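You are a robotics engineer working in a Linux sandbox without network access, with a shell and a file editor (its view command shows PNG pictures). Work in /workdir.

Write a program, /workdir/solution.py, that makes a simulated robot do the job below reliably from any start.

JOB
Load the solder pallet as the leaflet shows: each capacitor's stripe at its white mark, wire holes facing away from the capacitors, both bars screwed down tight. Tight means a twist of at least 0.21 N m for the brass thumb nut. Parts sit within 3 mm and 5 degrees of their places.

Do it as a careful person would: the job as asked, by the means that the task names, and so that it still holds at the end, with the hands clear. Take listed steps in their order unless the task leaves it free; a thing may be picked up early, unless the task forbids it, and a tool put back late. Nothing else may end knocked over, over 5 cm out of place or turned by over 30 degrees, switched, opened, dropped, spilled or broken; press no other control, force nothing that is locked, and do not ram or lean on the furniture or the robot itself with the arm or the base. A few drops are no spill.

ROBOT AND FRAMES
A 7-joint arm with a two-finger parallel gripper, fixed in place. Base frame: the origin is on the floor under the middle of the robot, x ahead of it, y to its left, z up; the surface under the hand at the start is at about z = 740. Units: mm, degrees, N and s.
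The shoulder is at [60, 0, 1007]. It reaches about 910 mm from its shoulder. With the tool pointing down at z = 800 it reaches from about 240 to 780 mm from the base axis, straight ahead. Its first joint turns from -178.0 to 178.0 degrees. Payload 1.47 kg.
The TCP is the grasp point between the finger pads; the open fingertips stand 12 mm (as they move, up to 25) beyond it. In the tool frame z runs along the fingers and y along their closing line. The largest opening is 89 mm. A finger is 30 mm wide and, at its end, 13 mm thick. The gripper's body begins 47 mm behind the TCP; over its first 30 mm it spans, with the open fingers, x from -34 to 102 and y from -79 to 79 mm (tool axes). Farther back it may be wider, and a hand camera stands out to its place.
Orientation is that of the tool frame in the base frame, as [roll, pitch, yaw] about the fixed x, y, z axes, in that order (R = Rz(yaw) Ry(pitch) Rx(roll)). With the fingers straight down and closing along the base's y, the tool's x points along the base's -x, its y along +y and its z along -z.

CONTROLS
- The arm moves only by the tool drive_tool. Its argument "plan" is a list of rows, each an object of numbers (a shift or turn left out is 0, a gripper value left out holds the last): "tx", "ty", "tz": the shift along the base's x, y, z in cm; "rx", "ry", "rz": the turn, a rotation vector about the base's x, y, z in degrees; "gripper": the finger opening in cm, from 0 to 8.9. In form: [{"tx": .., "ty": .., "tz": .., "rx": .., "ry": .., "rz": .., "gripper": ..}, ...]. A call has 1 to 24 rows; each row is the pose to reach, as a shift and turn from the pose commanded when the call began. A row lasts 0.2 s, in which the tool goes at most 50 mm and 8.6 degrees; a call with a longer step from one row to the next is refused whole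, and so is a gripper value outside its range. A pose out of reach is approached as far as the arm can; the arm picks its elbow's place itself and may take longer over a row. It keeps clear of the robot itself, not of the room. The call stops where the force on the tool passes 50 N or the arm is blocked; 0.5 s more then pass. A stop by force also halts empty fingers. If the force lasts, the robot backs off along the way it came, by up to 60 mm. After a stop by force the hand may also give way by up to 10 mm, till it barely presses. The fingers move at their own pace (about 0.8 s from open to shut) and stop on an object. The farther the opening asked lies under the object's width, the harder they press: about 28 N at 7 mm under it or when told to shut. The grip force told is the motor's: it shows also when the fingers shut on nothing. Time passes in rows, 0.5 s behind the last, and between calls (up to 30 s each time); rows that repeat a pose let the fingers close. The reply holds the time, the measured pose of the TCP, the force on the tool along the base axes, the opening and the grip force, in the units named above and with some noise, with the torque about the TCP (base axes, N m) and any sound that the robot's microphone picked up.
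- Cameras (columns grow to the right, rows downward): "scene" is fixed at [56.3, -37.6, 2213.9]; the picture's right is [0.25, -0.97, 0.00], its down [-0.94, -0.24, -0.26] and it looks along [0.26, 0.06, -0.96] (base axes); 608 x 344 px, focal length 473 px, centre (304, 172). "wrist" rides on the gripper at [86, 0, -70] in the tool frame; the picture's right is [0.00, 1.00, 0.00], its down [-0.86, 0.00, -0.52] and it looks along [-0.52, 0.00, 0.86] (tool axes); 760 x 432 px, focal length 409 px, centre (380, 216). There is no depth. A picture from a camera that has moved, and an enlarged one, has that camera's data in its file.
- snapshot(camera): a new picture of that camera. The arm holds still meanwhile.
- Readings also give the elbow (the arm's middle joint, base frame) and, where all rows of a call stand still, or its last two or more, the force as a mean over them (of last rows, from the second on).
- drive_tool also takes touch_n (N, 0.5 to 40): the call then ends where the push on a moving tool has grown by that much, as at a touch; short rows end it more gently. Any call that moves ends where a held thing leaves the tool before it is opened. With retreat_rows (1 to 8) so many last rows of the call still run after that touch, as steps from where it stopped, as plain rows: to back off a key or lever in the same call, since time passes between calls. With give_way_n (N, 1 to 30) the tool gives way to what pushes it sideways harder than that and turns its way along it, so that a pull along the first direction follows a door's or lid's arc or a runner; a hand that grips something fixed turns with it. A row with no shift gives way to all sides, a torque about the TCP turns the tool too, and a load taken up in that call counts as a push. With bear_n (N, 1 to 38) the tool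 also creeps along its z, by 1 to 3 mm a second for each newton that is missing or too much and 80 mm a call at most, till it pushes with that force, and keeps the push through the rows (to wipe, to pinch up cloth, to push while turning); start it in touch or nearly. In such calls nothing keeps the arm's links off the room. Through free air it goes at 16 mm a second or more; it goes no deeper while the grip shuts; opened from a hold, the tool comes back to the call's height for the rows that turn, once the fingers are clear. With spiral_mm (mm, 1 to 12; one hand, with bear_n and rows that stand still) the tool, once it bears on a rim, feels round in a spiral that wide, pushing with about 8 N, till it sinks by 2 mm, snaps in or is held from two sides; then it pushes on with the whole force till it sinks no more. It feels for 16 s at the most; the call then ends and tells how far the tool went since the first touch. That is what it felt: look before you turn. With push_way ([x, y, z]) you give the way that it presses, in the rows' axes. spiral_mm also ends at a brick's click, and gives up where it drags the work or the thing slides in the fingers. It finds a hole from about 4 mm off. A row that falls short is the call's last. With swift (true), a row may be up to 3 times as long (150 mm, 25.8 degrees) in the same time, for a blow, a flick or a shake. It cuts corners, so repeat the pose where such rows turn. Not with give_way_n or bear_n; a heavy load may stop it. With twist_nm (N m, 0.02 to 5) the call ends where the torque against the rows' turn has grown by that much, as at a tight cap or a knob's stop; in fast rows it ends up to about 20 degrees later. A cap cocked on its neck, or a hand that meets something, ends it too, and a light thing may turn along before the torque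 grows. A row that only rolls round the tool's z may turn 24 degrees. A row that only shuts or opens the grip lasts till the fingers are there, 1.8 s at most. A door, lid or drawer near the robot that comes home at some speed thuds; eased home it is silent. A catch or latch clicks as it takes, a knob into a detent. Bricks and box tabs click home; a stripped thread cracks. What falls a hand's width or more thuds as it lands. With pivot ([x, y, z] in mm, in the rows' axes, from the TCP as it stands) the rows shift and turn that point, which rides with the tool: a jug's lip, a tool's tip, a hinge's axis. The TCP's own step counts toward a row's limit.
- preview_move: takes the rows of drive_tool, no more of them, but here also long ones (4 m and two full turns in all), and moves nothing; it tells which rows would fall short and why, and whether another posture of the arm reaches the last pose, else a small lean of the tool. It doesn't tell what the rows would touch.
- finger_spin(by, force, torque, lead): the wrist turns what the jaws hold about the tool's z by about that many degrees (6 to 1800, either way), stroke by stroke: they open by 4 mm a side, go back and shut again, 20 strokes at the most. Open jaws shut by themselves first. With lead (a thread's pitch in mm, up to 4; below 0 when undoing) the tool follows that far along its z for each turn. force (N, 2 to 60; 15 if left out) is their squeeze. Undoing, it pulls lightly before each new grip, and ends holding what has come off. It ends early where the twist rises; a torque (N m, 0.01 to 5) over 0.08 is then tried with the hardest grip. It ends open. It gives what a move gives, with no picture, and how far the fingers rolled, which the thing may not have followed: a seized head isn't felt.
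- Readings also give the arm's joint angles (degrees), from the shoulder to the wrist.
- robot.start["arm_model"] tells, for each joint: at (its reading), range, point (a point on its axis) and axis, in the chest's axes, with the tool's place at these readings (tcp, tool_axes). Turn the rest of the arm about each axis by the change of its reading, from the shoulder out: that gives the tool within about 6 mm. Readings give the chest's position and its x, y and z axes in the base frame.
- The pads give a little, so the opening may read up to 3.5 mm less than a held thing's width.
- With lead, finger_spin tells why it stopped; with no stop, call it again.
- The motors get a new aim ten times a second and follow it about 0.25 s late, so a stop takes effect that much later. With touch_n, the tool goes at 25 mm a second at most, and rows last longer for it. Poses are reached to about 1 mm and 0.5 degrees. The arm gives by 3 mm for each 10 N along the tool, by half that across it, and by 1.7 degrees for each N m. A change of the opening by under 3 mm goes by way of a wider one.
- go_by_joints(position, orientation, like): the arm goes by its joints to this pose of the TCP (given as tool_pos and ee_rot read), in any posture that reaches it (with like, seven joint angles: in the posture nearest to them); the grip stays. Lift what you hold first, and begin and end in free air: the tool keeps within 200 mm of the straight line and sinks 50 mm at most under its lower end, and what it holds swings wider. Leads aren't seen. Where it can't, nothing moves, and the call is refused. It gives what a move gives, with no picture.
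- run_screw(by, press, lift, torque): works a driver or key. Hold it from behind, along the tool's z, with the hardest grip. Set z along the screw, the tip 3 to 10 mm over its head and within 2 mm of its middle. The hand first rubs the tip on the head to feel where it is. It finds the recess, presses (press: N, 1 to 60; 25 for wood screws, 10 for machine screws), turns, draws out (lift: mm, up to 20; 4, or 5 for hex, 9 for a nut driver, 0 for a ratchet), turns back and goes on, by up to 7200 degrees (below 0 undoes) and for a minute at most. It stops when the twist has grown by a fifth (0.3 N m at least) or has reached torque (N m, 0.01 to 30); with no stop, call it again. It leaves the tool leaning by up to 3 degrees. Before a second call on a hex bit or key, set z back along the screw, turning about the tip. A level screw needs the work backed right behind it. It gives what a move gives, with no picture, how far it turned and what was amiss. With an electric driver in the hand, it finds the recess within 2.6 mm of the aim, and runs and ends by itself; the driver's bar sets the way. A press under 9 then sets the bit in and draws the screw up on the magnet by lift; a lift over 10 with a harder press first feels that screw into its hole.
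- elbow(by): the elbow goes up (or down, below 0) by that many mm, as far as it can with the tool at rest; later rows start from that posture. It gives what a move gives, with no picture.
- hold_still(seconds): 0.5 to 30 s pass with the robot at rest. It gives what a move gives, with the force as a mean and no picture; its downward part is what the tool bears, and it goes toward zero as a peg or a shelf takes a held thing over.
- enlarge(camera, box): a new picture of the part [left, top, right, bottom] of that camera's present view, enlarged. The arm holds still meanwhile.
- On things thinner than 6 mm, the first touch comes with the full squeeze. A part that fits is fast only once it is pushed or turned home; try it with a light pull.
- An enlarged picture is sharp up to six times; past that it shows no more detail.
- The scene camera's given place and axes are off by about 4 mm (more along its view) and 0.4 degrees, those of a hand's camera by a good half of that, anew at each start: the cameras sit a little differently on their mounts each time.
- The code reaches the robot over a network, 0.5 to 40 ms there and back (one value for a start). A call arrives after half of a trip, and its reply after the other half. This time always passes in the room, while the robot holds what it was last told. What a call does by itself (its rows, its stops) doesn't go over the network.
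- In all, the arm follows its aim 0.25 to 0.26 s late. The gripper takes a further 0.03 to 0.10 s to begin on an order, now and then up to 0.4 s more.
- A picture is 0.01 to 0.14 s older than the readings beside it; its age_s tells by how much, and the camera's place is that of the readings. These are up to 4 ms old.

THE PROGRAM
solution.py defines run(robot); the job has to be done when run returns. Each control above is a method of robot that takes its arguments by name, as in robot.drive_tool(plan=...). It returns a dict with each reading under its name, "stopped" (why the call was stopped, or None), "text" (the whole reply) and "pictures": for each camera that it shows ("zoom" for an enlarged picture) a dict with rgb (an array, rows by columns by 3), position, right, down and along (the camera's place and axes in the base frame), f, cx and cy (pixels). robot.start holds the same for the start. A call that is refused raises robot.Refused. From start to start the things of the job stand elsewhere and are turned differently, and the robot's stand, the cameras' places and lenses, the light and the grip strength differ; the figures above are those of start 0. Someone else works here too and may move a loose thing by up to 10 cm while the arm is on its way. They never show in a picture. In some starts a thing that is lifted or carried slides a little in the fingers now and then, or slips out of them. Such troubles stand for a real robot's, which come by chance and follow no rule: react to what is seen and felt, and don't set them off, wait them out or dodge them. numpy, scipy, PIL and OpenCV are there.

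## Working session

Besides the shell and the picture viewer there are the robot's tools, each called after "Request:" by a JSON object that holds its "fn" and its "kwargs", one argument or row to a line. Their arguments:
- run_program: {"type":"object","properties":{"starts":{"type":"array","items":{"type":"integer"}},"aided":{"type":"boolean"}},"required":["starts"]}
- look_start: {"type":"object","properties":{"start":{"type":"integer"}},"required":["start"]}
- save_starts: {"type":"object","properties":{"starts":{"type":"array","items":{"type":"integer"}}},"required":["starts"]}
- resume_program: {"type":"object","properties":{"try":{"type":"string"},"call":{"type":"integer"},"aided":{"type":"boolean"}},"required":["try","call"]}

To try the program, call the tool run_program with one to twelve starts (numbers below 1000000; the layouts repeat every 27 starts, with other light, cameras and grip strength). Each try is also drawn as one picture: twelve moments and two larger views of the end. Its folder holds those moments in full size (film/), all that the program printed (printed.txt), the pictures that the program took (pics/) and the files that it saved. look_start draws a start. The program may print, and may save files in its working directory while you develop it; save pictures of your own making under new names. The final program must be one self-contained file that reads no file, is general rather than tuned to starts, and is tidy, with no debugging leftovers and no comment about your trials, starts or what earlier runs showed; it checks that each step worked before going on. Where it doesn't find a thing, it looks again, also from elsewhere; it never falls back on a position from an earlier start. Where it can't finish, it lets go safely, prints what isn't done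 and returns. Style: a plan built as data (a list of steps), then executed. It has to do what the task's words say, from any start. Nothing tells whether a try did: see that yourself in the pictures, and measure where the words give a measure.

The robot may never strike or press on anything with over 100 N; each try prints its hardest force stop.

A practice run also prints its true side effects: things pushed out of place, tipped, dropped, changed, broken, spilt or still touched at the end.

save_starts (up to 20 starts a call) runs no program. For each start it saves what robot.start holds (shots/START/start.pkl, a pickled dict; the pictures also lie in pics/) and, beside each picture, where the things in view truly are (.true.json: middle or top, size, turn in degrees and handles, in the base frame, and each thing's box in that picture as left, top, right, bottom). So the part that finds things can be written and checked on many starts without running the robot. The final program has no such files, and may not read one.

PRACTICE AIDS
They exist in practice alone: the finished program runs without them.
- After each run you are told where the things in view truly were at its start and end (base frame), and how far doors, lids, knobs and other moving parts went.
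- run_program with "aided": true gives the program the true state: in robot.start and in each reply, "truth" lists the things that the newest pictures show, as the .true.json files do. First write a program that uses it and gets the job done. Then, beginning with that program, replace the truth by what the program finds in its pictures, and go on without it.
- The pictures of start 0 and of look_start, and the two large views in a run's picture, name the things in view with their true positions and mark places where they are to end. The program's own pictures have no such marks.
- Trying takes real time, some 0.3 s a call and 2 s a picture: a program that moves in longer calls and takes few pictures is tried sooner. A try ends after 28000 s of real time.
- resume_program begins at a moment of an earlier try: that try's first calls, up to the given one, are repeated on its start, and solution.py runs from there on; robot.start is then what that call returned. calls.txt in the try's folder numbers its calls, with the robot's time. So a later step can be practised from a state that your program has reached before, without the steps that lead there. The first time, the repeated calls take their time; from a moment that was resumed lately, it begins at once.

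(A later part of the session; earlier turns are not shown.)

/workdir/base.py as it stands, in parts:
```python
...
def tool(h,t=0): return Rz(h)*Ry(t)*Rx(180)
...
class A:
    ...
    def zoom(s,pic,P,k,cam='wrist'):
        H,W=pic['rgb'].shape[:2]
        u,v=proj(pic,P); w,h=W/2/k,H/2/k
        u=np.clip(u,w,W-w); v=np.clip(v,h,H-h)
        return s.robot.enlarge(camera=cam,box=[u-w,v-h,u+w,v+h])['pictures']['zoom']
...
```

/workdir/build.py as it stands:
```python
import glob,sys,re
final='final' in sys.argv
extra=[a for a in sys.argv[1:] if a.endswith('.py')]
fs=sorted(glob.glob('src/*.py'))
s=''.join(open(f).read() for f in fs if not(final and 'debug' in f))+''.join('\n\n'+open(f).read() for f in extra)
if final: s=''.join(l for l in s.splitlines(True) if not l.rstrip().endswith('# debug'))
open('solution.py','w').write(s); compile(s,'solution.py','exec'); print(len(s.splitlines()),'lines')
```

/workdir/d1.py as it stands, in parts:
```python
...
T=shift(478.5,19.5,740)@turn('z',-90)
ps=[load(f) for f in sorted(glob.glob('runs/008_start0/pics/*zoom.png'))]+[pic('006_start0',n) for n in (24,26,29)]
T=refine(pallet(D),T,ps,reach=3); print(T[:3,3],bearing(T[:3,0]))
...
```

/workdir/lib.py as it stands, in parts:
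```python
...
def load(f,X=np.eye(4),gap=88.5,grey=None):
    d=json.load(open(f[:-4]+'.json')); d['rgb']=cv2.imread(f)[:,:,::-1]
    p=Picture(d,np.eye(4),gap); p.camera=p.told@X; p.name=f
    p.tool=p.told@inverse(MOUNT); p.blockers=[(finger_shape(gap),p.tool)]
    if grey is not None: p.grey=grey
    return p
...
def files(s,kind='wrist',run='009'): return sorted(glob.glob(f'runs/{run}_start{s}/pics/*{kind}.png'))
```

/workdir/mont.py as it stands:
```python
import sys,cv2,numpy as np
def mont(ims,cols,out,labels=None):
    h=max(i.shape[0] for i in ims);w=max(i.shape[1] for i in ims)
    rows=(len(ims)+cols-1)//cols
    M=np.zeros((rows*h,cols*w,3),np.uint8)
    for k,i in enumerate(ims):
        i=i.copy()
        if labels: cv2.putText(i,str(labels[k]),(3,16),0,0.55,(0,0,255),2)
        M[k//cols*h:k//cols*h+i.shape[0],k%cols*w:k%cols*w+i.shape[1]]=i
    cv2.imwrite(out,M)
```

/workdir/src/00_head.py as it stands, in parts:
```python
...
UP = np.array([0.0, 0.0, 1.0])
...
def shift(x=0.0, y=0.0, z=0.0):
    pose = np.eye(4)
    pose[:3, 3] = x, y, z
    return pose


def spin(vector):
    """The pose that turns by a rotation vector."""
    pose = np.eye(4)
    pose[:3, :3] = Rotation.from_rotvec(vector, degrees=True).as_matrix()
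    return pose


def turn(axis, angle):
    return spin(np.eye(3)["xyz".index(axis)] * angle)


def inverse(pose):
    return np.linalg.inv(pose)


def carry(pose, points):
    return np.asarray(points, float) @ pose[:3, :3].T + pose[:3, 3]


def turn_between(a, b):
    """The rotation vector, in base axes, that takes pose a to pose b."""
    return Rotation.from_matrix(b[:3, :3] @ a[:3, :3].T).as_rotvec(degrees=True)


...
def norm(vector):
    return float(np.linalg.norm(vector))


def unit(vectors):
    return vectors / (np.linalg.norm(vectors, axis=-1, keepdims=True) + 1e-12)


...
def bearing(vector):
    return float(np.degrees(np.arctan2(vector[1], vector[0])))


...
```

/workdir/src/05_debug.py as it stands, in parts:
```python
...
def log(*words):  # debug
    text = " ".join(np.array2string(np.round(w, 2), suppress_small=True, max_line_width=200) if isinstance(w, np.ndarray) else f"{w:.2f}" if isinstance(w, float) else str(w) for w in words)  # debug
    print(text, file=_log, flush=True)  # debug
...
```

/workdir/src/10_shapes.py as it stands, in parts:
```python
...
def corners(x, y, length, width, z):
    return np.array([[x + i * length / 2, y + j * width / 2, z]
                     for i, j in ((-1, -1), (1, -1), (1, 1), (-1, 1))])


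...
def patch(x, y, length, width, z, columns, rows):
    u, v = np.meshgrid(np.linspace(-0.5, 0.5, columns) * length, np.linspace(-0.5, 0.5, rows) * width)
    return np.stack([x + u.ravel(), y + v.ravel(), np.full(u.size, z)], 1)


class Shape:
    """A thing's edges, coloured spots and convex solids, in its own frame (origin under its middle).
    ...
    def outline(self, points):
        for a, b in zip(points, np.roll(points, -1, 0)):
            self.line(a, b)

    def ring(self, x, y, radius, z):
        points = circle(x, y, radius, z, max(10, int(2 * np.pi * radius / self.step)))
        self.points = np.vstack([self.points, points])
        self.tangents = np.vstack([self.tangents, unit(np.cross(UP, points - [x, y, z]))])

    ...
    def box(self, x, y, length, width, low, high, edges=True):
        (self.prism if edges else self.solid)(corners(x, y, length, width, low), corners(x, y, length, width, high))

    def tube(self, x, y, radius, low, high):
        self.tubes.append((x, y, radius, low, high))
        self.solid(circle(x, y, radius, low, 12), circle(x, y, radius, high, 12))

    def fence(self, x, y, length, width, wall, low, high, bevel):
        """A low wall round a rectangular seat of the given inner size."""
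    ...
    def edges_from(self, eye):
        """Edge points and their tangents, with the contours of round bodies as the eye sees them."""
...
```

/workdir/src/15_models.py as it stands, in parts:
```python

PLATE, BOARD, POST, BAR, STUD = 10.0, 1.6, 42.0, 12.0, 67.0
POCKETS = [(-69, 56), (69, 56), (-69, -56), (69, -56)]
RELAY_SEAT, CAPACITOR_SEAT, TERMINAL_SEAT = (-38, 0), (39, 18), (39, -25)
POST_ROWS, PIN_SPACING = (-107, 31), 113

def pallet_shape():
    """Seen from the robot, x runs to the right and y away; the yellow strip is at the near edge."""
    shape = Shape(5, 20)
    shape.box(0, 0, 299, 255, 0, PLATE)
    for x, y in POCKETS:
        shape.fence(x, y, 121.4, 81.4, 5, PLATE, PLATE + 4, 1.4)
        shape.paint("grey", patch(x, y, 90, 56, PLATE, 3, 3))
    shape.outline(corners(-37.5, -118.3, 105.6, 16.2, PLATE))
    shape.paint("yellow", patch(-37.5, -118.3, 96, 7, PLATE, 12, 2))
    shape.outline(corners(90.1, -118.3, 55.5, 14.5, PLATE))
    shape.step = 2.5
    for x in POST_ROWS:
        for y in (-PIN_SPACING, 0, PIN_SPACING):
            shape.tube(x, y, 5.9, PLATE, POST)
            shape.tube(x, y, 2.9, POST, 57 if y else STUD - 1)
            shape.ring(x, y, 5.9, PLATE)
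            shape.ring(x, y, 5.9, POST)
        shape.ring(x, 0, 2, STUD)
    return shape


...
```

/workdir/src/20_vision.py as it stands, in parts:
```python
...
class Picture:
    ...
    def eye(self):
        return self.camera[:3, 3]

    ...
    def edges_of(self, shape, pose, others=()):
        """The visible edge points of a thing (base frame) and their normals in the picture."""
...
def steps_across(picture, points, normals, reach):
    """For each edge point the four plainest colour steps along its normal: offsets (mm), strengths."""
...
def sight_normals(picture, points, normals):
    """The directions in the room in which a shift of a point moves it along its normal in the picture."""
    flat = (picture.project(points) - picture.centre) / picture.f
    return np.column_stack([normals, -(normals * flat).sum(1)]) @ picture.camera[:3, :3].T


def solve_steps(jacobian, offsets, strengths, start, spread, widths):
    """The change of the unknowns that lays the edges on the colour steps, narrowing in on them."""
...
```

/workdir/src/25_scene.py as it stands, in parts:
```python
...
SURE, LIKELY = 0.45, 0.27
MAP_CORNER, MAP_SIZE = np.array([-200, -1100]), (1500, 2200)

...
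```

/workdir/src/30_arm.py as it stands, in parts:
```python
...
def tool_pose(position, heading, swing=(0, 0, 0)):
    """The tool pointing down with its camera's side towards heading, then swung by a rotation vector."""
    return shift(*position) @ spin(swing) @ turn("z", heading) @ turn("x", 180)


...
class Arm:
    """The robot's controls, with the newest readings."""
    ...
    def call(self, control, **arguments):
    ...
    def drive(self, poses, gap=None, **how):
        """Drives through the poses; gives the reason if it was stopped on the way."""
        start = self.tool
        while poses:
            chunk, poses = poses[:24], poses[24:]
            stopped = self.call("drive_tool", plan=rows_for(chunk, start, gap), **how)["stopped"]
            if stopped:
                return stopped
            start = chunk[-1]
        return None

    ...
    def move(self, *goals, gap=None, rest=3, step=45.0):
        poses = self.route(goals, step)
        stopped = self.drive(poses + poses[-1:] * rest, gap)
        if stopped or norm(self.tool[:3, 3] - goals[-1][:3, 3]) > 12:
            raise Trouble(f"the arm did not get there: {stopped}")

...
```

```bash
cd /workdir; grep -v '^   #' runs/012_start0/log.txt | sed 's/  */ /g' | cut -c1-170; grep spiral_mm runs/012_start0/log.txt | sed -n '1p;2p;9p;10p' | sed 's/.*q \[[^]]*\]//' | cut -c1-500
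```

```text
GAP 25.90 27.60
TRIAL touch (0, 0, 0) from [-0.26 -0.81 6.5 ] to [-0.26 0.59 -0.4 ] [-0.1 0.2 -0.1] F [-6.0, 3.1, 12.7] t 3.60 gap 25.90
TRIAL give (0, 0, 0) from [-0.46 -0.21 6.8 ] to [-0.86 0.89 -0.4 ] [-0.2 -0.2 -0.1] F [-1.1, 0.6, 11.4] t 4.40 gap 25.90
TRIAL spiral (0, 0, 0) from [ 0.04 -0.21 6.6 ] to [-1.06 1.09 -1.5 ] [-1.1 0. -0.5] F [-12.2, 1.6, 10.6] t 19.10 gap 25.90
TRIAL touch (1.5, 0, 0) from [ 2.44 -0.11 7.4 ] to [3.24 0.49 0.1 ] [-0.2 -1.3 0.11] F [-4.8, 0.7, 15.3] t 3.80 gap 26.30
TRIAL give (1.5, 0, 0) from [ 1.64 -0.01 6.8 ] to [2.54 0.49 0.3 ] [-0.2 -1.6 -0.19] F [-1.1, 0.9, 9.8] t 5.00 gap 26.20
TRIAL spiral (1.5, 0, 0) from [ 1.74 -0.11 6.5 ] to [ 1.24 1.39 -0. ] [ 0.3 -2.1 -0.2] F [-0.5, -4.6, 8.5] t 19.10 gap 26.20
TRIAL touch (0, -1.5, 0) from [-0.56 -1.71 7.6 ] to [ 0.04 -1.31 1.4 ] [-0.3 0.3 0.5] F [-1.5, 0.0, 0.8] t 3.90 gap 26.20
TRIAL give (0, -1.5, 0) from [ 0.64 -1.81 6.8 ] to [-1.16 -1.81 0.1 ] [-0.3 0.4 0.4] F [-3.9, 0.5, 13.0] t 4.60 gap 26.20
TRIAL spiral (0, -1.5, 0) from [-0.16 -1.71 6.6 ] to [-2.16 -0.01 -2.5 ] [ 0.8 -0.3 -0.5] F [0.1, 0.1, -1.1] t 13.10 gap 26.20
TRIAL touch (-1, 1, 1) from [-1.16 1.29 6.8 ] to [ 1.84 1.39 -0.4 ] [-0.09 -1. 1. ] F [-3.5, 0.9, 13.3] t 3.50 gap 26.20
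TRIAL give (-1, 1, 1) from [-1.06 1.19 7. ] to [ 1.14 1.39 -0.7 ] [-0.08 -1.6 1.11] F [-0.8, -0.1, 11.1] t 5.40 gap 26.20
TRIAL spiral (-1, 1, 1) from [-1.16 1.19 6.9 ] to [-1.56 0.99 -3.7 ] [-0.1 0.2 1.1] F [-1.8, -2.9, 4.3] t 19.70 gap 26.20
GAP 25.90 27.50
TRIAL touch (0, 0, 0) from [-0.4 -1.27 8.2 ] to [0.9 0.43 5.8 ] [-0. -0.2 -0. ] F [-0.1, -0.3, 1.6] t 3.30 gap 25.90
TRIAL give (0, 0, 0) from [0.5 0.33 9.5 ] to [2.5 0.03 5.8 ] [ 0.2 -0.7 0.1] F [-0.8, 0.1, 11.5] t 4.00 gap 25.90
TRIAL spiral (0, 0, 0) from [0.5 0.43 8.5 ] to [-2.3 1.33 0.2 ] [-0. -0.1 0.1] F [-1.3, -0.9, 1.0] t 8.20 gap 25.90
TRIAL touch (1, 0, 0) from [1. 0.03 9.1 ] to [2.6 1.03 6.1 ] [-0. -0.7 0.1] F [-0.3, -0.3, 0.2] t 3.60 gap 25.90
TRIAL give (1, 0, 0) from [ 0.9 -0.27 9. ] to [ 3.3 -1.07 5.9 ] [-0.1 -0.4 -0.3] F [-0.9, 1.1, 11.6] t 4.50 gap 25.90
TRIAL spiral (1, 0, 0) from [ 0.9 -0.47 8.7 ] to [-0.6 -0.47 5.8 ] [-0.21 -0.6 -0.9 ] F [0.2, -2.2, 7.3] t 18.80 gap 25.90
TRIAL touch (-1, 0, 0) from [-1.9 -0.57 10. ] to [-1.7 0.33 0.1 ] [-0.1 0.2 -0.1] F [-0.5, 0.2, 1.1] t 4.30 gap 25.90
TRIAL give (-1, 0, 0) from [-1.1 -0.27 9.3 ] to [-2.3 0.03 -0.3 ] [-0.01 -0.8 -0.1 ] F [-0.9, 0.0, 11.5] t 5.40 gap 25.90
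TRIAL spiral (-1, 0, 0) from [-1. -0.07 9.2 ] to [-4. 1.13 -0.1 ] [ 0.1 -0.1 0.1] F [-0.8, 0.2, 1.5] t 5.90 gap 25.90
TRIAL touch (0, 1, 0) from [-0.1 0.73 8.9 ] to [1.2 0.63 5.9 ] [-0. -0.3 0.2] F [1.1, -0.2, -0.1] t 3.40 gap 25.90
TRIAL give (0, 1, 0) from [0.8 0.63 8.3 ] to [2.2 1.23 5.7 ] [-0. -0.7 0.3] F [-2.5, 0.9, 13.9] t 4.40 gap 25.90
TRIAL spiral (0, 1, 0) from [0.2 0.93 9.2 ] to [-2.6 1.43 0. ] [ 0.1 -0. 0.2] F [-0.7, -0.3, 1.1] t 8.70 gap 25.90
TRIAL touch (0, -1, 0) from [ 0. -0.87 9. ] to [ 1.1 -1.97 6. ] [-0.1 -0.3 -0.3] F [0.7, -0.3, 0.9] t 3.50 gap 25.90
TRIAL give (0, -1, 0) from [ 0.4 -1.17 8.6 ] to [ 2.1 -1.87 5.8 ] [-0. -0.6 -0. ] F [-0.8, 0.8, 11.2] t 4.10 gap 25.90
TRIAL spiral (0, -1, 0) from [ 0. -0.57 9.3 ] to [-2.3 1.53 0.1 ] [-0.3 0. 0.1] F [-0.4, 0.2, 0.0] t 7.80 gap 25.90
TRIAL touch (2, 0, 0) from [2.2 0.13 9. ] to [ 4.4 -0.87 5.9 ] [-0.2 -0.1 0.1] F [-0.3, 0.5, 1.8] t 3.40 gap 25.90
TRIAL give (2, 0, 0) from [1.8 0.23 9.1 ] to [ 3.3 -0.47 5.7 ] [ 0.1 -0.7 0.1] F [0.0, 0.6, 12.0] t 4.50 gap 25.90
TRIAL spiral (2, 0, 0) from [ 1.4 -0.47 9.1 ] to [0. 0.03 5.8 ] [-0.11 -0.5 -1.2 ] F [0.3, -1.6, 8.1] t 19.40 gap 25.90
TRIAL touch (-2, 1, 2) from [-2.4 0.83 9. ] to [-2.2 0.43 -0.2 ] [0.1 0.1 2. ] F [-1.0, 0.2, 1.3] t 3.00 gap 25.90
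TRIAL give (-2, 1, 2) from [-2. 1.03 9.3 ] to [-2.6 0.43 -0.3 ] [ 0.1 -0.4 2. ] F [-1.7, 1.3, 11.7] t 5.30 gap 25.90
TRIAL spiral (-2, 1, 2) from [-2.4 1.53 9.3 ] to [-2.7 0.83 -0.2 ] [0.1 0. 2. ] F [0.2, 0.3, 1.3] t 4.30 gap 25.90
   clock: 70.4; tool_pos: [533.0, -51.9, 784.9]; ee_rot: [179.9, -1.3, -90.5]; force: [-12.2, 1.6, 10.6]; mean force: [-0.24, -0.64, 7.01]; torque: [0.03, 0.1, 0.28]; finger_gap: 25.9; grasp_force: 27.5; joint angles: [-5.4, 18.2, -0.5, 127.1, -2.0, 34.7, 86.3]; elbow: [199.0, -15.4, 1267.1]; joints allow a turn about the tool's z of: [130.0, -300.0]; the tool went since the first touch: [-0.6, 0.3, -0.9]; chest position: [-0.4, 0.1, 1007.2]; chest axes: [[1.0, 0.0, 0.0005], [0.0, 1.0, -0.0001],
   clock: 113.7; tool_pos: [535.3, -51.6, 786.4]; ee_rot: [-178.0, 0.1, -90.2]; force: [-0.5, -4.6, 8.5]; mean force: [-0.21, 1.5, 7.32]; torque: [0.09, -0.05, 0.01]; finger_gap: 26.2; grasp_force: 27.3; joint angles: [-5.4, 17.4, -0.8, 128.6, 1.0, 32.1, 83.1]; elbow: [195.8, -12.7, 1273.3]; joints allow a turn about the tool's z of: [130.0, -300.0]; the tool went since the first touch: [-1.7, 1.2, -0.9]; chest position: [-0.1, -0.1, 1007.2]; chest axes: [[1.0, 0.0, 0.0002], [0.0, 1.0, 0.0001], 
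 stopped in row 3: it sank and bears again, or is held from two sides; the commanded pose is now the measured one  clock: 403.0; tool_pos: [507.5, -87.0, 786.0]; ee_rot: [179.4, -0.2, -0.3]; force: [-0.4, 0.2, 0.0]; mean force: [-0.34, -0.29, 7.52]; torque: [0.01, 0.01, -0.02]; finger_gap: 25.9; grasp_force: 27.6; joint angles: [-10.8, 14.9, -0.1, 131.9, -0.9, 32.8, -9.7]; elbow: [183.6, -25.4, 1275.8]; joints allow a turn about the tool's z of: [230.0, -210.0]; the tool went since the first tou
   clock: 443.9; tool_pos: [509.8, -88.5, 791.7]; ee_rot: [179.6, -0.7, -1.6]; force: [0.3, -1.6, 8.1]; mean force: [-0.4, -0.41, 7.83]; torque: [-0.02, -0.04, 0.0]; finger_gap: 25.9; grasp_force: 27.4; joint angles: [-10.6, 14.4, -0.4, 131.6, -0.3, 33.4, -9.2]; elbow: [183.1, -24.6, 1275.4]; joints allow a turn about the tool's z of: [230.0, -210.0]; the tool went since the first touch: [-2.7, 0.2, 0.0]; chest position: [-0.1, 0.0, 1007.2]; chest axes: [[1.0, 0.0, 0.0001], [0.0, 1.0, 0.0], [-0.
```

```bash
cd /workdir; grep -n "GAP 25.90 27.50" runs/012_start0/log.txt; awk '/GAP 25.90 27.50/{f=1} f' runs/012_start0/log.txt | head -64 | sed 's/gap.*q \[/q[/; s/drive_tool//; s/  */ /g' | cut -c1-130; head -c 1500 runs/012_start0/calls.txt
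```

```text
119:GAP 25.90 27.50
GAP 25.90 27.50
 #106 228.60 24 (514.8 -85.4 864.2 | 7.1 lean 0.3) q[-12 6 2 128 0 46 -18] 
 #107 230.00 4 (509.8 -89.6 865.6 | -0.2 lean 0.3) q[-12 6 1 128 0 46 -11] 
 #108 231.50 5 (509.4 -87.2 796.8 | -0.2 lean 0.3) q[-12 14 1 131 -1 35 -10] 
 #109 232.40 2 (509.9 -89.3 794.9 | -0.7 lean 0.3) q[-12 14 1 131 -1 35 -10] 
 #110 233.40 2 (510.0 -88.2 794.6 | -0.4 lean 0.7) q[-12 14 1 131 -1 34 -10] 
 #111 234.30 2 (509.9 -88.2 794.4 | -0.4 lean 0.7) q[-12 14 1 131 -1 34 -10] 
 #112 235.20 2 (509.4 -89.8 794.1 | -0.4 lean 0.2) q[-12 14 1 131 -1 35 -10] 
 #113 238.50 17 {'touch_n': 18} (510.7 -88.1 791.7 | -0.4 lean 0.5) q[-12 14 1 131 -1 34 -10] stopped in row 14: the force on the 
TRIAL touch (0, 0, 0) from [-0.4 -1.27 8.2 ] to [0.9 0.43 5.8 ] [-0. -0.2 -0. ] F [-0.1, -0.3, 1.6] t 3.30 gap 25.90
 #114 239.80 4 (509.6 -88.5 799.6 | -0.4 lean 0.5) q[-12 13 1 131 -1 35 -10] 
 #115 241.20 4 (509.4 -88.3 795.1 | -0.4 lean 0.4) q[-12 14 1 131 -1 35 -10] 
 #116 242.10 2 (510.3 -88.0 794.1 | -0.4 lean 0.2) q[-12 14 1 131 0 35 -10] 
 #117 243.00 2 (509.3 -89.7 795.9 | -0.4 lean 0.6) q[-12 14 1 131 -1 34 -10] 
 #118 244.00 2 (510.2 -88.0 795.2 | -0.4 lean 0.2) q[-12 14 1 131 0 35 -10] 
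 #119 244.90 2 (510.3 -88.2 795.4 | -0.4 lean 0.6) q[-12 14 1 131 -1 34 -10] 
 #120 246.30 14 {'touch_n': 4} (510.5 -88.0 792.1 | -0.4 lean 0.6) q[-12 14 1 131 -1 34 -10] stopped in row 4: the force on the to
 #121 248.90 10 {'bear_n': 12, 'give_way_n': 1.5} (512.3 -88.5 791.7 | -0.3 lean 0.9) q[-12 15 1 131 0 33 -10] 
TRIAL give (0, 0, 0) from [0.5 0.33 9.5 ] to [2.5 0.03 5.8 ] [ 0.2 -0.7 0.1] F [-0.8, 0.1, 11.5] t 4.00 gap 25.90
 #122 250.30 4 (509.2 -87.8 793.8 | -0.4 lean 0.3) q[-12 14 1 131 0 34 -10] 
 #123 251.60 4 (509.9 -88.2 794.2 | -0.4 lean 0.4) q[-12 14 1 131 -1 35 -10] 
 #124 252.50 2 (510.3 -89.4 795.4 | -0.4 lean 0.5) q[-12 14 1 131 -1 35 -10] 
 #125 253.50 2 (509.5 -88.5 795.5 | -0.4 lean 0.3) q[-12 14 1 131 0 34 -10] 
 #126 254.40 2 (509.5 -88.4 794.3 | -0.4 lean 0.3) q[-12 14 1 131 0 34 -10] 
 #127 255.30 2 (510.3 -88.1 794.4 | -0.4 lean 0.6) q[-12 14 1 131 -1 34 -10] 
 #128 257.30 13 {'touch_n': 4} (509.6 -88.6 791.7 | -0.3 lean 0.6) q[-12 14 1 131 -1 34 -10] stopped in row 7: the force on the to
 #129 263.50 3 {'bear_n': 12, 'spiral_mm': 3} (507.5 -87.2 786.1 | -0.3 lean 0.4) q[-12 15 1 132 -1 33 -10] stopped in row 3: it s
TRIAL spiral (0, 0, 0) from [0.5 0.43 8.5 ] to [-2.3 1.33 0.2 ] [-0. -0.1 0.1] F [-1.3, -0.9, 1.0] t 8.20 gap 25.90
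 #130 264.80 4 (507.7 -88.0 794.5 | -0.3 lean 0.4) q[-12 14 1 132 -1 34 -10] 
 #131 None snapshot 0 (507.7 -88.0 794.5 | -0.3 lean 0.4) q[0] 
 #132 266.20 4 (510.2 -88.5 795.1 | -0.3 lean 0.4) q[-12 14 1 131 -1 34 -10] 
 #133 267.10 2 (511.2 -88.1 795.1 | -0.3 lean 0.4) q[-12 14 1 131 -1 34 -10] 
 #134 268.00 2 (511.0 -88.5 794.1 | -0.6 lean 0.4) q[-12 14 1 131 -1 35 -10] 
 #135 269.00 2 (510.8 -88.5 795.0 | -0.6 lean 0.4) q[-12 14 1 131 -1 35 -10] 
 #136 272.60 18 {'touch_n': 18} (512.4 -87.5 792.0 | -0.3 lean 0.9) q[-12 14 1 131 -1 33 -10] stopped in row 16: the force on the 
TRIAL touch (1, 0, 0) from [1. 0.03 9.1 ] to [2.6 1.03 6.1 ] [-0. -0.7 0.1] F [-0.3, -0.3, 0.2] t 3.60 gap 25.90
 #137 274.00 4 (510.3 -87.8 800.7 | -0.3 lean 0.6) q[-12 13 1 131 -1 35 -10] 
 #138 275.30 4 (511.4 -88.1 794.9 | -0.3 lean 0.6) q[-12 14 1 131 -1 34 -10] 
 #139 276.20 2 (510.4 -88.8 794.7 | -0.3 lean 0.2) q[-12 14 1 131 -1 35 -10] 
 #140 277.20 2 (511.3 -88.5 794.6 | -0.3 lean 0.6) q[-12 14 1 131 -1 34 -10] 
 #141 278.10 2 (510.3 -88.4 795.4 | -0.3 lean 0.3) q[-12 14 1 131 0 35 -11] 
 #142 279.10 2 (510.7 -88.8 794.9 | -0.7 lean 0.3) q[-12 14 1 131 -1 35 -10] 
 #143 281.10 14 {'touch_n': 4} (511.7 -89.1 792.0 | -0.7 lean 0.3) q[-12 15 1 131 -1 34 -10] stopped in row 7: the force on the to
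 #144 283.60 10 {'bear_n': 12, 'give_way_n': 1.5} (513.1 -89.6 791.8 | -0.7 lean 0.7) q[-12 15 1 131 -1 34 -10] 
TRIAL give (1, 0, 0) from [ 0.9 -0.27 9. ] to [ 3.3 -1.07 5.9 ] [-0.1 -0.4 -0.3] F [-0.9, 1.1, 11.6] t 4.50 gap 25.90
 #145 284.90 4 (509.4 -89.2 793.9 | -0.7 lean 0.3) q[-12 14 1 131 -1 34 -10] 
 #146 286.30 4 (510.5 -87.8 794.9 | -0.2 lean 0.3) q[-12 14 1 131 -1 35 -10] 
 #147 287.20 2 (511.9 -88.8 794.8 | -0.3 lean 0.3) q[-12 14 1 131 -1 35 -10] 
 #148 288.10 2 (510.4 -87.8 794.8 | -0.2 lean 0.3) q[-12 14 1 131 -1 35 -10] 
 #149 289.10 2 (510.8 -89.0 794.8 | -0.7 lean 0.6) q[-12 14 1 131 0 34 -10] 
 #150 290.00 2 (510.7 -89.0 794.6 | -0.8 lean 0.3) q[-12 14 1 131 -1 35 -10] 
 #151 291.70 13 {'touch_n': 4} (510.9 -88.7 792.0 | -0.3 lean 0.3) q[-12 15 1 131 -1 34 -10] stopped in row 6: the force on the to
 #152 308.80 3 {'bear_n': 12, 'spiral_mm': 3} (509.2 -89.0 791.7 | -1.3 lean 0.9) q[-11 14 0 132 -1 33 -9] clock: 308.8; tool_pos:
TRIAL spiral (1, 0, 0) from [ 0.9 -0.47 8.7 ] to [-0.6 -0.47 5.8 ] [-0.21 -0.6 -0.9 ] F [0.2, -2.2, 7.3] t 18.80 gap 25.90
 #153 310.20 4 (506.6 -86.6 795.5 | -0.3 lean 0.6) q[-11 14 0 132 -1 35 -10] 
 #154 None snapshot 0 (506.6 -86.6 795.5 | -0.3 lean 0.6) q[0] 
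 #155 311.60 4 (509.4 -89.1 795.6 | -0.3 lean 0.6) q[-12 14 0 132 -1 34 -10] 
 #156 312.50 2 (508.1 -88.3 794.6 | -0.3 lean 0.1) q[-12 14 1 131 0 35 -10] 
 #157 313.40 2 (509.4 -89.0 794.5 | -0.7 lean 0.5) q[-12 14 0 131 -1 34 -10] 
 #158 314.40 2 (508.9 -87.9 794.4 | -0.2 lean 0.4) q[-12 14 0 131 -1 34 -10] 
 #159 315.30 2 (507.9 -89.1 795.9 | -0.5 lean 0.4) q[-12 14 0 131 -1 35 -10] 
 #160 319.60 19 {'touch_n': 18} (508.1 -88.2 786.0 | -0.5 lean 0.4) q[-11 15 0 132 -1 33 -10] stopped in row 19: the force on the 
TRIAL touch (-1, 0, 0) from [-1.9 -0.57 10. ] to [-1.7 0.33 0.1 ] [-0.1 0.2 -0.1] F [-0.5, 0.2, 1.1] t 4.30 gap 25.90
 #161 320.90 4 (508.7 -88.8 794.2 | -0.5 lean 0.3) q[-11 14 0 131 -1 35 -10] 
1 3.7 s drive_tool
2 9.1 s drive_tool
3 11.2 s drive_tool
4 12.1 s drive_tool
5 13.1 s drive_tool
6 14.0 s drive_tool
7 14.9 s drive_tool
8 16.9 s drive_tool
9 18.5 s drive_tool
10 23.8 s drive_tool
11 25.4 s drive_tool
12 26.9 s drive_tool
13 27.8 s drive_tool
14 28.8 s drive_tool
15 29.7 s drive_tool
16 30.6 s drive_tool
17 34.2 s drive_tool
18 35.5 s drive_tool
19 36.8 s drive_tool
20 37.8 s drive_tool
21 38.7 s drive_tool
22 39.6 s drive_tool
23 40.5 s drive_tool
24 42.3 s drive_tool
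25 44.9 s drive_tool
26 46.2 s drive_tool
27 47.5 s drive_tool
28 48.5 s drive_tool
29 49.4 s drive_tool
30 50.3 s drive_tool
31 51.3 s drive_tool
32 53.3 s drive_tool
33 70.4 s drive_tool
34 71.8 s drive_tool
35 73.1 s drive_tool
36 74.0 s drive_tool
37 75.0 s drive_tool
38 75.9 s drive_tool
39 76.8 s drive_tool
40 80.6 s drive_tool
41 81.9 s drive_tool
42 83.2 s drive_tool
43 84.2 s drive_tool
44 85.1 s drive_tool
45 86.0 s drive_tool
46 87.0 s drive_tool
47 89.5 s drive_tool
48 92.0 s drive_tool
49 93.3 s drive_tool
50 94.6 s drive_tool
51 96.6 s drive_tool
52 113.7 s drive_tool
53 115.1 s drive_tool
54 116.4 s drive_tool
55 117.3 s drive_tool
56 118.3 s drive_tool
57 119.2 s drive_tool
58 120.1 s drive_tool
59 124.0 s drive_tool
60 125.3 s drive_tool
61 126.6 s drive_tool
62 127.5 s drive_tool
63 128.5 s drive_tool
64 129.4 s drive_tool
65 130.3 s drive_tool
66 132.4 s drive_tool
67 134.9 s drive_tool
68 136.3 s drive_tool
69 137.6 s drive_tool
70 138.5 s drive_tool
71 139.5 s drive_tool
```

```bash
cd /workdir; cat > x3.py <<'E'
def run(robot):
    a=Arm(robot); I=np.eye(4); res={}
    def rows(steps): a.call('drive_tool',plan=[dict(zip(('tx','ty','tz','rx','ry','rz'),map(float,[*np.array(s[:3])/10,*s[3:]]))) for s in steps])
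    for P in (tool_pose([509,-88,850],0),tool_pose([420,120,850],90),tool_pose([560,60,850],-90),tool_pose([400,-60,850],170),tool_pose([600,-200,850],-60),tool_pose([350,200,850],30)):
      out=unit(P[:3,3]*[1,1,0]); side=np.cross(UP,out)
      for name,D in (('A',np.r_[6*side+10*UP,0,0,-2]),('B',np.zeros(6)),('C',np.r_[10*UP,0,0,0]),('D',np.r_[10*side+10*UP,out*1.5-UP*2])):
        a.move(shift(20,20,40)@P,shift(z=12)@P); a.move(P); E=[]
        for i in range(4):
            e=np.r_[P[:3,3]-a.tool[:3,3],0,0,0]*(i>0 or name=='B')
            rows(([D+e,D+e,D/2+e] if name!='B' else [])+[e]*4); E.append(a.tool[:3,3]-P[:3,3])
        rows([np.zeros(6)]*5); E.append(a.tool[:3,3]-P[:3,3])
        for i in range(3):
            a.call('drive_tool',plan=[dict(tz=-.1*k) for k in (1,2,3)],touch_n=4); E.append((a.tool[:3,3]-P[:3,3]))
        log(name,' '.join('(%.1f %.1f)'%(e@out,e@side) for e in E),'z',E[3][2],turn_between(P,a.tool))
        res.setdefault(name,[]).append([norm(e[:2]) for e in E])
    for k,v in res.items(): log('RMS',k,np.sqrt((np.array(v)**2).mean(0)))
E
python build.py x3.py
```

```text
1053 lines
```

Request:
{"fn": "run_program", "kwargs": {
  "starts": [0]
}}

```text
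start 0: the program ran to its end; ended at 382 s after 242 calls; force stops 0; side effects: none; picture: runs/013_start0/film.png
truly, at the start (base frame, mm): small circuit board middle [371.0, -371.0, 753.0], turned -74.0 degrees; small circuit board middle [401.0, -216.0, 753.0], turned -98.0 degrees; small circuit board middle [497.0, -423.0, 753.0], turned -99.0 degrees; small circuit board middle [511.0, -223.0, 753.0], turned 86.0 degrees; blue power relay middle [669.0, 437.0, 755.0], turned 100.0 degrees; blue power relay middle [405.0, 469.0, 755.0], turned -66.0 degrees; black power relay middle [319.0, 387.0, 755.0], turned -26.0 degrees; black power relay middle [451.0, 306.0, 767.0], turned 33.0 degrees; capacitor middle [597.0, 303.0, 767.0], turned -70.0 degrees; capacitor middle [577.0, 220.0, 767.0], turned -147.0 degrees; capacitor middle [518.0, 290.0, 767.0], turned 82.0 degrees; capacitor middle [368.0, 243.0, 767.0], turned -49.0 degrees; terminal block middle [478.0, 471.0, 750.0], turned -164.0 degrees; terminal block middle [642.0, -7.0, 750.0], turned 77.0 degrees; terminal block middle [660.0, 41.0, 750.0], turned -140.0 degrees; terminal block middle [544.0, 473.0, 750.0], turned -173.0 degrees
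truly, at the end (base frame, mm): small circuit board middle [371.0, -371.0, 753.0], turned -74.0 degrees; small circuit board middle [401.0, -216.0, 753.0], turned -98.0 degrees; small circuit board middle [497.0, -423.0, 753.0], turned -99.0 degrees; small circuit board middle [511.0, -223.0, 753.0], turned 86.0 degrees; blue power relay middle [669.0, 437.0, 755.0], turned 100.0 degrees; blue power relay middle [405.0, 469.0, 755.0], turned -66.0 degrees; black power relay middle [319.0, 387.0, 755.0], turned -26.0 degrees; black power relay middle [451.0, 306.0, 767.0], turned 33.0 degrees; capacitor middle [597.0, 303.0, 767.0], turned -70.0 degrees; capacitor middle [577.0, 220.0, 767.0], turned -147.0 degrees; capacitor middle [518.0, 290.0, 767.0], turned 82.0 degrees; capacitor middle [368.0, 243.0, 767.0], turned -49.0 degrees; terminal block middle [478.0, 471.0, 750.0], turned -164.0 degrees; terminal block middle [642.0, -7.0, 750.0], turned 77.0 degrees; terminal block middle [660.0, 41.0, 750.0], turned -140.0 degrees; terminal block middle [544.0, 473.0, 750.0], turned -173.0 degrees
```

```bash
cd /workdir; grep -v '^   #' runs/013_start0/log.txt | sed 's/  */ /g' | sort -s -k1,1 | cut -c1-170
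```

```text
A (0.8 -0.5) (0.4 -0.5) (-0.0 0.2) (0.2 1.0) (0.4 0.9) (-0.4 0.3) (-0.2 0.1) (0.1 -0.8) z 0.20 [ 0.2 -0.2 0.1]
A (0.7 -1.3) (-0.0 -0.1) (-0.0 -0.1) (0.6 0.7) (0.6 0.7) (0.5 0.4) (-0.2 0.5) (0.3 0.5) z -1.20 [-0.3 -0.2 0.1]
A (0.4 0.6) (-1.0 0.7) (0.3 0.1) (0.1 -0.3) (-0.0 -0.3) (-0.0 -0.4) (0.1 -0.4) (0.2 -0.4) z -0.20 [-0.2 0. -0.2]
A (0.1 -0.6) (0.9 0.1) (-1.0 0.0) (0.2 -0.2) (0.2 -0.2) (0.2 0.0) (-0.9 -0.5) (-0.4 0.0) z 0.40 [-0.26 0.25 0. ]
A (-0.1 0.4) (0.1 -0.3) (-0.2 0.5) (1.0 0.2) (1.0 0.2) (0.8 0.4) (0.9 0.3) (0.6 0.2) z 0.70 [ 0.14 -0.04 -0.1 ]
A (1.1 0.4) (-0.8 -0.7) (0.3 0.5) (0.2 0.2) (0.3 0.3) (0.4 0.3) (0.3 0.4) (-0.9 0.6) z -0.10 [-0.17 -0.1 -0. ]
B (-0.4 -0.3) (-0.4 -0.3) (0.1 -0.2) (0.1 -0.2) (0.1 -0.2) (0.4 -0.3) (-0.5 -0.7) (0.0 -0.2) z -0.40 [0.1 0. 0.1]
B (0.9 -0.7) (-0.1 0.4) (0.1 0.2) (0.1 0.2) (0.1 0.2) (-0.1 0.3) (-0.4 0.4) (0.1 0.3) z -0.40 [0.1 0. 0.1]
B (0.8 0.4) (-0.2 0.3) (-0.3 0.2) (0.8 0.4) (0.8 0.4) (0.1 1.2) (0.1 0.1) (0.1 0.2) z 0.40 [-0.2 -0.1 -0.1]
B (0.0 -0.1) (-0.1 -0.1) (-0.1 -0.1) (-0.1 -0.1) (-0.1 -0.1) (0.3 -1.0) (0.0 -0.9) (0.1 -1.0) z 0.10 [-0.23 -0.16 -0. ]
B (0.2 -0.7) (0.3 -0.4) (-0.3 0.2) (-0.3 0.3) (-0.3 0.2) (-0.4 0.2) (-0.4 0.3) (-0.7 0.2) z -0.30 [ 0.26 0.15 -0. ]
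B (-0.2 0.3) (0.8 0.1) (-0.1 0.3) (-0.6 -0.4) (-0.6 -0.4) (0.3 0.3) (-0.2 0.4) (-0.4 0.3) z -0.50 [0.31 0.06 0. ]
C (-0.9 -0.1) (0.1 0.1) (-0.8 -0.4) (1.2 -0.4) (1.2 -0.4) (1.3 -0.5) (1.5 -0.3) (1.7 -0.2) z -0.30 [ 0.1 0.1 -0. ]
C (1.0 2.2) (-0.1 0.1) (0.6 -0.1) (0.1 -0.0) (0.2 -0.1) (0.5 -0.1) (0.0 0.0) (0.2 0.2) z 0.00 [-0. -0. 0.1]
C (-0.6 1.4) (0.2 -0.6) (-0.2 0.6) (-0.2 -0.4) (-0.2 -0.4) (0.2 -0.3) (1.2 0.1) (0.9 0.1) z 0.50 [0.1 0.2 0.1]
C (0.1 1.3) (0.6 -0.7) (-0.1 0.6) (-0.8 -0.1) (-0.9 -0.1) (-0.1 -1.2) (-0.5 -0.5) (-0.9 -0.4) z -0.10 [ 0.13 0.18 -0. ]
C (0.5 -0.6) (-0.6 0.5) (0.5 -0.6) (-0.5 0.3) (-0.5 0.2) (-0.3 0.3) (-0.3 0.3) (0.5 0.3) z -0.10 [ 0.27 -0.07 0.4 ]
C (0.5 0.1) (-0.6 -0.2) (1.0 0.3) (-0.3 -0.2) (-0.3 -0.1) (-0.5 0.3) (0.9 0.3) (0.0 -0.1) z 0.50 [ 0.41 -0.11 -0.1 ]
D (1.5 -0.1) (0.9 -0.8) (-0.4 -1.0) (-0.2 0.8) (-0.2 0.8) (0.3 0.9) (0.1 0.8) (0.5 0.9) z -1.10 [0. 0. 0.1]
D (-0.2 -0.3) (0.5 0.7) (0.1 -1.3) (-0.1 0.7) (-0.1 0.7) (0.4 1.1) (0.5 -0.1) (0.8 -0.2) z 0.30 [-0.2 0. -0.2]
D (-1.5 0.1) (-0.3 -0.1) (1.0 0.2) (-0.2 -0.4) (-0.2 -0.4) (0.2 -0.4) (0.2 -0.4) (-0.3 -0.4) z 0.90 [ 0.3 0.1 -0.1]
D (-1.2 0.4) (0.5 0.5) (-0.3 -0.9) (0.8 -0.5) (0.9 -0.5) (0.5 -0.5) (0.2 -0.6) (0.7 -0.5) z 0.10 [ 0.24 -0.35 0.1 ]
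D (0.7 -1.2) (0.8 -0.5) (-1.0 0.2) (-0.1 -0.4) (-0.1 -0.4) (0.6 0.0) (0.4 -1.2) (-0.3 -0.6) z -0.60 [-0.01 0.22 -0.2 ]
D (0.1 -0.8) (0.3 0.7) (-1.0 0.5) (-0.4 -0.3) (-0.4 -0.3) (-0.2 -0.1) (-0.0 -0.2) (0.2 -0.4) z 0.00 [-0.32 0.16 -0.1 ]
RMS A [0.94 0.82 0.55 0.71 0.71 0.57 0.69 0.7 ]
RMS B [0.72 0.49 0.27 0.52 0.51 0.73 0.63 0.57]
RMS C [1.39 0.64 0.78 0.69 0.7 0.86 0.94 0.93]
RMS D [1.22 0.83 1.07 0.66 0.68 0.75 0.73 0.74]
```

```bash
cd /workdir; cat d2.py | head -30; cat > ba3.py <<'E'
from lib import *
import pickle
from scipy.spatial import cKDTree
cal=pickle.load(open('cal.pkl','rb'))
def bundle(build,D,groups,fixed,reaches=(1.5,1.2,1,.8,.6),mount_sigma=1):
    # groups: [mount,[pose per object],[(pic,obj,err)]]
    keys=[k for k in D if k not in fixed]; D=dict(D); sp=[1.5]*len(keys)
    for g in groups: sp+=[3*mount_sigma]*3+[.3*mount_sigma]*3+[3,3,2]*len(g['poses'])+([.2]*3+[.02]*3)*len(g['pics']); g.setdefault('err',[np.eye(4)]*len(g['pics']))
    sp=np.array(sp); tot=np.zeros(len(sp))
    for reach in reaches:
        sh=build(D); alt=[build({**D,k:D[k]+1e-3}) for k in keys]; J=[];O=[];S=[]; o=len(keys)
        for g in groups:
            for i,p in enumerate(g['pics']):
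                p.camera=p.told@g['mount']@g['err'][i]
                for n,T in enumerate(g['poses']):
                    eye=carry(inverse(T),p.eye); allp=carry(T,sh.edges_from(eye)[0]); P,N=p.edges_of(sh,T)
                    if len(P)<8: continue
                    idx=cKDTree(allp).query(P)[1]; s=sight_normals(p,P,N); j=np.zeros((len(P),len(tot)),np.float32)
                    for m,a in enumerate(alt):
                        q=carry(T,a.edges_from(eye)[0])
                        if len(q)==len(allp): j[:,m]=((q[idx]-P)*s).sum(1)/1e-3
                    R=p.camera[:3,:3]; c=-np.hstack([s@R,np.radians(np.cross(P-p.eye,s)@R)])
                    j[:,o:o+6]=c; b=o+6+3*len(g['poses'])+6*i; j[:,b:b+6]=c
                    j[:,o+6+3*n:o+9+3*n]=np.column_stack([s[:,:2],np.radians(np.cross(P-T[:3,3],s)[:,2])])
                    f,st=steps_across(p,P,N,reach); J.append(j);O.append(f);S.append(st)
            o+=6+3*len(g['poses'])+6*len(g['pics'])
        c=solve_steps(np.vstack(J),np.vstack(O),np.vstack(S),tot,sp,np.geomspace(reach/2,max(reach/3,.2),6)); tot+=c
        for m,k in enumerate(keys): D[k]+=c[m]
        o=len(keys)
        for g in groups:
            g['mount']=g['mount']@shift(*c[o:o+3])@spin(c[o+3:o+6]); o+=6
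            for n,T in enumerate(g['poses']): g['poses'][n]=shift(*c[o:o+2])@T@turn('z',c[o+2]); o+=3
            for i in range(len(g['pics'])): g['err'][i]=g['err'][i]@shift(*c[o:o+3])@spin(c[o+3:o+6]); o+=6
    print({k:round(float(v),2) for k,v in D.items()})
    for g in groups: print(g['name'],g['mount'][:3,3].round(2),turn_between(np.eye(4),g['mount']).round(2),[(T[:2,3].round(1).tolist(),round(bearing(T[:3,0]),2)) for T in g['poses']][:2],'err',np.std([e[:3,3] for e in g['err']],0).round(2))
    return D
def pallet(D):
    s=Shape(5)
    s.box(0,0,D['L'],D['W'],D['lo'],D['H'])
    for x in (-1,1):
        for y in (-1,1): s.fence(x*D['px'],y*D['py'],D['pl'],D['pw'],D['wall'],D['H'],D['H']+D['ph'],D['bev'])
    s.outline(corners(D['sx'],D['sy'],D['sl'],D['sw'],D['H'])); s.outline(corners(D['lx'],D['sy'],D['ll'],D['lw'],D['H']))
    s.step=2
    for x in (-1,1):
        for y in (-1,0,1):
            u,v=x*D['px']+D['ux'],y*D['uy']; top=D['pin'] if y else D['stud']; r=D['rp'] if y else D['rs']
            s.tube(u,v,D['r'],D['H'],D['sh']); s.ring(u,v,D['r'],D['H']); s.ring(u,v,D['r2'],D['sh'])
            s.tube(u,v,r,D['sh'],top-1); s.ring(u,v,D['rt'] if y else D['rst'],top)
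    return s
if __name__=='__main__':
  for starts in ((0,1,3,7),(15,17,22,48)):
    D=dict(L=299,W=255,H=11,lo=0,px=69,py=56,pl=121.4,pw=81.4,wall=5,ph=4,bev=1.4,sx=-37.5,sy=-118.3,sl=105.6,sw=16.2,lx=90.1,ll=55.5,lw=14.5,ux=-38,uy=113,pin=59,stud=67.2,rp=2.9,rs=2.9,r=5.9,r2=5.9,sh=43,rt=2,rst=2)
    G=[dict(name=s,mount=cal[s][0]@shift(0,.4,-.8),poses=[cal[s][1]],pics=[load(f) for f in files(s)[1:12]+files(s,'zoom')[:4]]) for s in starts]
    if 0 in starts: G[0]['pics']+=[load(f) for f in sorted(glob.glob('runs/008_start0/pics/*zoom.png'))]
    bundle(pallet,D,G,('H',))
    for g in G: cal[g['name']]=(g['mount'],g['poses'][0])
  pickle.dump(cal,open('cal2.pkl','wb'))
E
time python ba3.py
```

```text
from dims import *
def board(D):
    s=Shape(2)
    t=D['t']
    s.box(0,0,120,80,0,t)
    s.fence(D['rx'],D['ry'],D['rl'],D['rw'],D['wall'],t,t+D['h'],D['bev'])
    s.fence(D['tx'],D['ty'],D['tl'],D['tw'],D['wall2'],t,t+D['h2'],D['bev2'])
    s.tube(D['cx'],D['cy'],D['R'],t,t+D['h3']); s.planes=s.planes[:-1]
    s.ring(D['cx'],D['cy'],D['R'],t+D['h3']); s.ring(D['cx'],D['cy'],D['r'],t+D['h3']-1)
    s.box(D['x'],D['y'],D['l'],D['w'],t,D['top'])
    for k in (-1,1): s.line([D['x']+k*D['yl'],-12,D['top']],[D['x']+k*D['yl'],12,D['top']])
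    s.outline(corners(D['mx'],D['my'],D['ml'],D['mw'],t))
    return s
D=dict(t=1.6,rx=-38,ry=0,rl=33,rw=51,wall=3,h=5,bev=1,tx=38,ty=-26,tl=27,tw=15,wall2=3,h2=5,bev2=1,cx=38,cy=18,R=14.5,r=11.5,h3=5,x=2,y=0,l=18,w=26,top=26,yl=5.5,mx=38.5,my=-1,ml=10,mw=7)
ps=[pic('006_start0',n) for n in (12,15,18,11,14,17)]
T=shift(511,-223,740)@turn('z',86)
T=refine(board(D),T,ps,reach=3); print(T[:3,3],bearing(T[:3,0]))
obs=[[p,T] for p in ps]
D=fitdims(board,D,obs,fixed=('t',))
mont([draw(p,[(board(D),T)],1.5,10) for p,T in obs[:3]],2,'view/a.png')
{'L': 298.76, 'W': 254.24, 'H': 11.0, 'lo': -1.63, 'px': 68.84, 'py': 55.93, 'pl': 120.84, 'pw': 80.93, 'wall': 5.05, 'ph': 3.67, 'bev': 0.99, 'sx': -37.48, 'sy': -117.91, 'sl': 105.33, 'sw': 16.3, 'lx': 89.92, 'll': 55.41, 'lw': 14.72, 'ux': -37.93, 'uy': 112.83, 'pin': 59.06, 'stud': 67.2, 'rp': 2.77, 'rs': 2.92, 'r': 5.79, 'r2': 5.89, 'sh': 42.6, 'rt': 1.42, 'rst': 2.04}
0 [1.66 2.38 1.59] [-0.12  0.02 -0.07] [([477.9, 19.4], -89.98)] err [0.12 0.14 0.11]
1 [-0.38 -1.58  2.92] [0.15 0.04 0.25] [([527.7, -29.9], -90.03)] err [0.13 0.18 0.19]
3 [-2.11 -3.25  2.15] [-0.01 -0.23  0.02] [([477.7, 69.6], -90.01)] err [0.1  0.16 0.14]
7 [ 0.13 -0.02  4.52] [ 0.08 -0.1  -0.33] [([427.4, -79.2], -90.01)] err [0.08 0.11 0.11]
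{'L': 298.74, 'W': 254.07, 'H': 11.0, 'lo': -2.42, 'px': 68.81, 'py': 55.89, 'pl': 120.71, 'pw': 80.79, 'wall': 5.1, 'ph': 3.62, 'bev': 0.86, 'sx': -37.46, 'sy': -117.82, 'sl': 105.28, 'sw': 16.3, 'lx': 89.86, 'll': 55.44, 'lw': 14.77, 'ux': -37.88, 'uy': 112.78, 'pin': 59.08, 'stud': 67.18, 'rp': 2.76, 'rs': 2.89, 'r': 5.78, 'r2': 5.87, 'sh': 42.56, 'rt': 1.4, 'rst': 2.05}
15 [ 0.43 -1.23  0.69] [-0.23  0.14  0.03] [([527.1, 119.2], -89.97)] err [0.06 0.1  0.1 ]
17 [ 1.21 -0.77 -1.  ] [0.13 0.12 0.06] [([377.8, -30.4], -89.98)] err [0.11 0.05 0.09]
22 [ 1.81  0.43 -0.17] [ 0.01 -0.04  0.16] [([527.3, -28.9], -89.93)] err [0.06 0.11 0.09]
48 [-1.66 -0.92  1.75] [0.15 0.06 0.04] [([477.7, -29.4], -90.05)] err [0.11 0.13 0.12]
real	2m31.850s
user	2m29.019s
sys	1m13.482s
```

```bash
cd /workdir; python - <<'E'
s=open('src/15_models.py').read()
s=s.replace("PLATE, BOARD, POST, BAR, STUD = 10.0, 1.6, 42.0, 12.0, 67.0","PLATE, BOARD, POST, BAR, STUD = 11.0, 1.6, 42.6, 12.0, 67.2")
s=s.replace("POCKETS = [(-69, 56), (69, 56), (-69, -56), (69, -56)]","POCKETS = [(-68.9, 55.9), (68.9, 55.9), (-68.9, -55.9), (68.9, -55.9)]")
s=s.replace("POST_ROWS, PIN_SPACING = (-107, 31), 113","POST_ROWS, PIN_SPACING = (-106.8, 30.9), 112.8")
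s=s.replace("    shape.box(0, 0, 299, 255, 0, PLATE)\n","    shape.box(0, 0, 298.8, 254.2, 0, PLATE, False)\n    shape.outline(corners(0, 0, 298.8, 254.2, PLATE))\n")
s=s.replace("121.4, 81.4, 5, PLATE, PLATE + 4, 1.4","120.8, 80.9, 5.1, PLATE, PLATE + 3.7, 0.9")
s=s.replace("corners(-37.5, -118.3, 105.6, 16.2, PLATE)","corners(-37.5, -117.9, 105.3, 16.3, PLATE)").replace("corners(90.1, -118.3, 55.5, 14.5, PLATE)","corners(89.9, -117.9, 55.4, 14.7, PLATE)").replace("patch(-37.5, -118.3","patch(-37.5, -117.9")
s=s.replace("shape.tube(x, y, 2.9, POST, 57 if y else STUD - 1)","shape.tube(x, y, 2.85, POST, 58 if y else STUD - 1)").replace("5.9, PLATE","5.8, PLATE")
open('src/15_models.py','w').write(s)
s=open('src/25_scene.py').read()
s=s.replace("np.array([-200, -1100]), (1500, 2200)","np.array([50, -850]), (1100, 1700)")
open('src/25_scene.py','w').write(s)
E
ls runs/009_start0 runs/010_start0/pics; python - <<'E'
import cv2,glob
from mont import mont
fs=[glob.glob(f'runs/006_start0/pics/{n:03d}_*.png')[0] for n in (36,39)]+sorted(glob.glob('runs/010_start0/pics/*.png'))[8:12]
mont([cv2.resize(cv2.imread(f),(640,364)) for f in fs],3,'view/a.png')
E
```

```text
runs/009_start0:
calls.txt
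film
film.png
pics
printed.txt
solution.py

runs/010_start0/pics:
000_scene.json
000_scene.png
000_wrist.json
000_wrist.png
120_wrist.json
120_wrist.png
129_wrist.json
129_wrist.png
132_wrist.json
132_wrist.png
142_wrist.json
142_wrist.png
145_wrist.json
145_wrist.png
152_wrist.json
152_wrist.png
155_wrist.json
155_wrist.png
164_wrist.json
164_wrist.png
167_wrist.json
167_wrist.png
175_wrist.json
175_wrist.png
178_wrist.json
178_wrist.png
187_wrist.json
187_wrist.png
190_wrist.json
190_wrist.png
198_wrist.json
198_wrist.png
202_wrist.json
202_wrist.png
211_wrist.json
211_wrist.png
214_wrist.json
214_wrist.png
222_wrist.json
222_wrist.png
224_wrist.json
224_wrist.png
235_wrist.json
235_wrist.png
238_wrist.json
238_wrist.png
246_wrist.json
246_wrist.png
248_wrist.json
248_wrist.png
253_wrist.json
253_wrist.png
256_wrist.json
256_wrist.png
259_wrist.json
259_wrist.png
262_wrist.json
262_wrist.png
264_wrist.json
264_wrist.png
266_wrist.json
266_wrist.png
```

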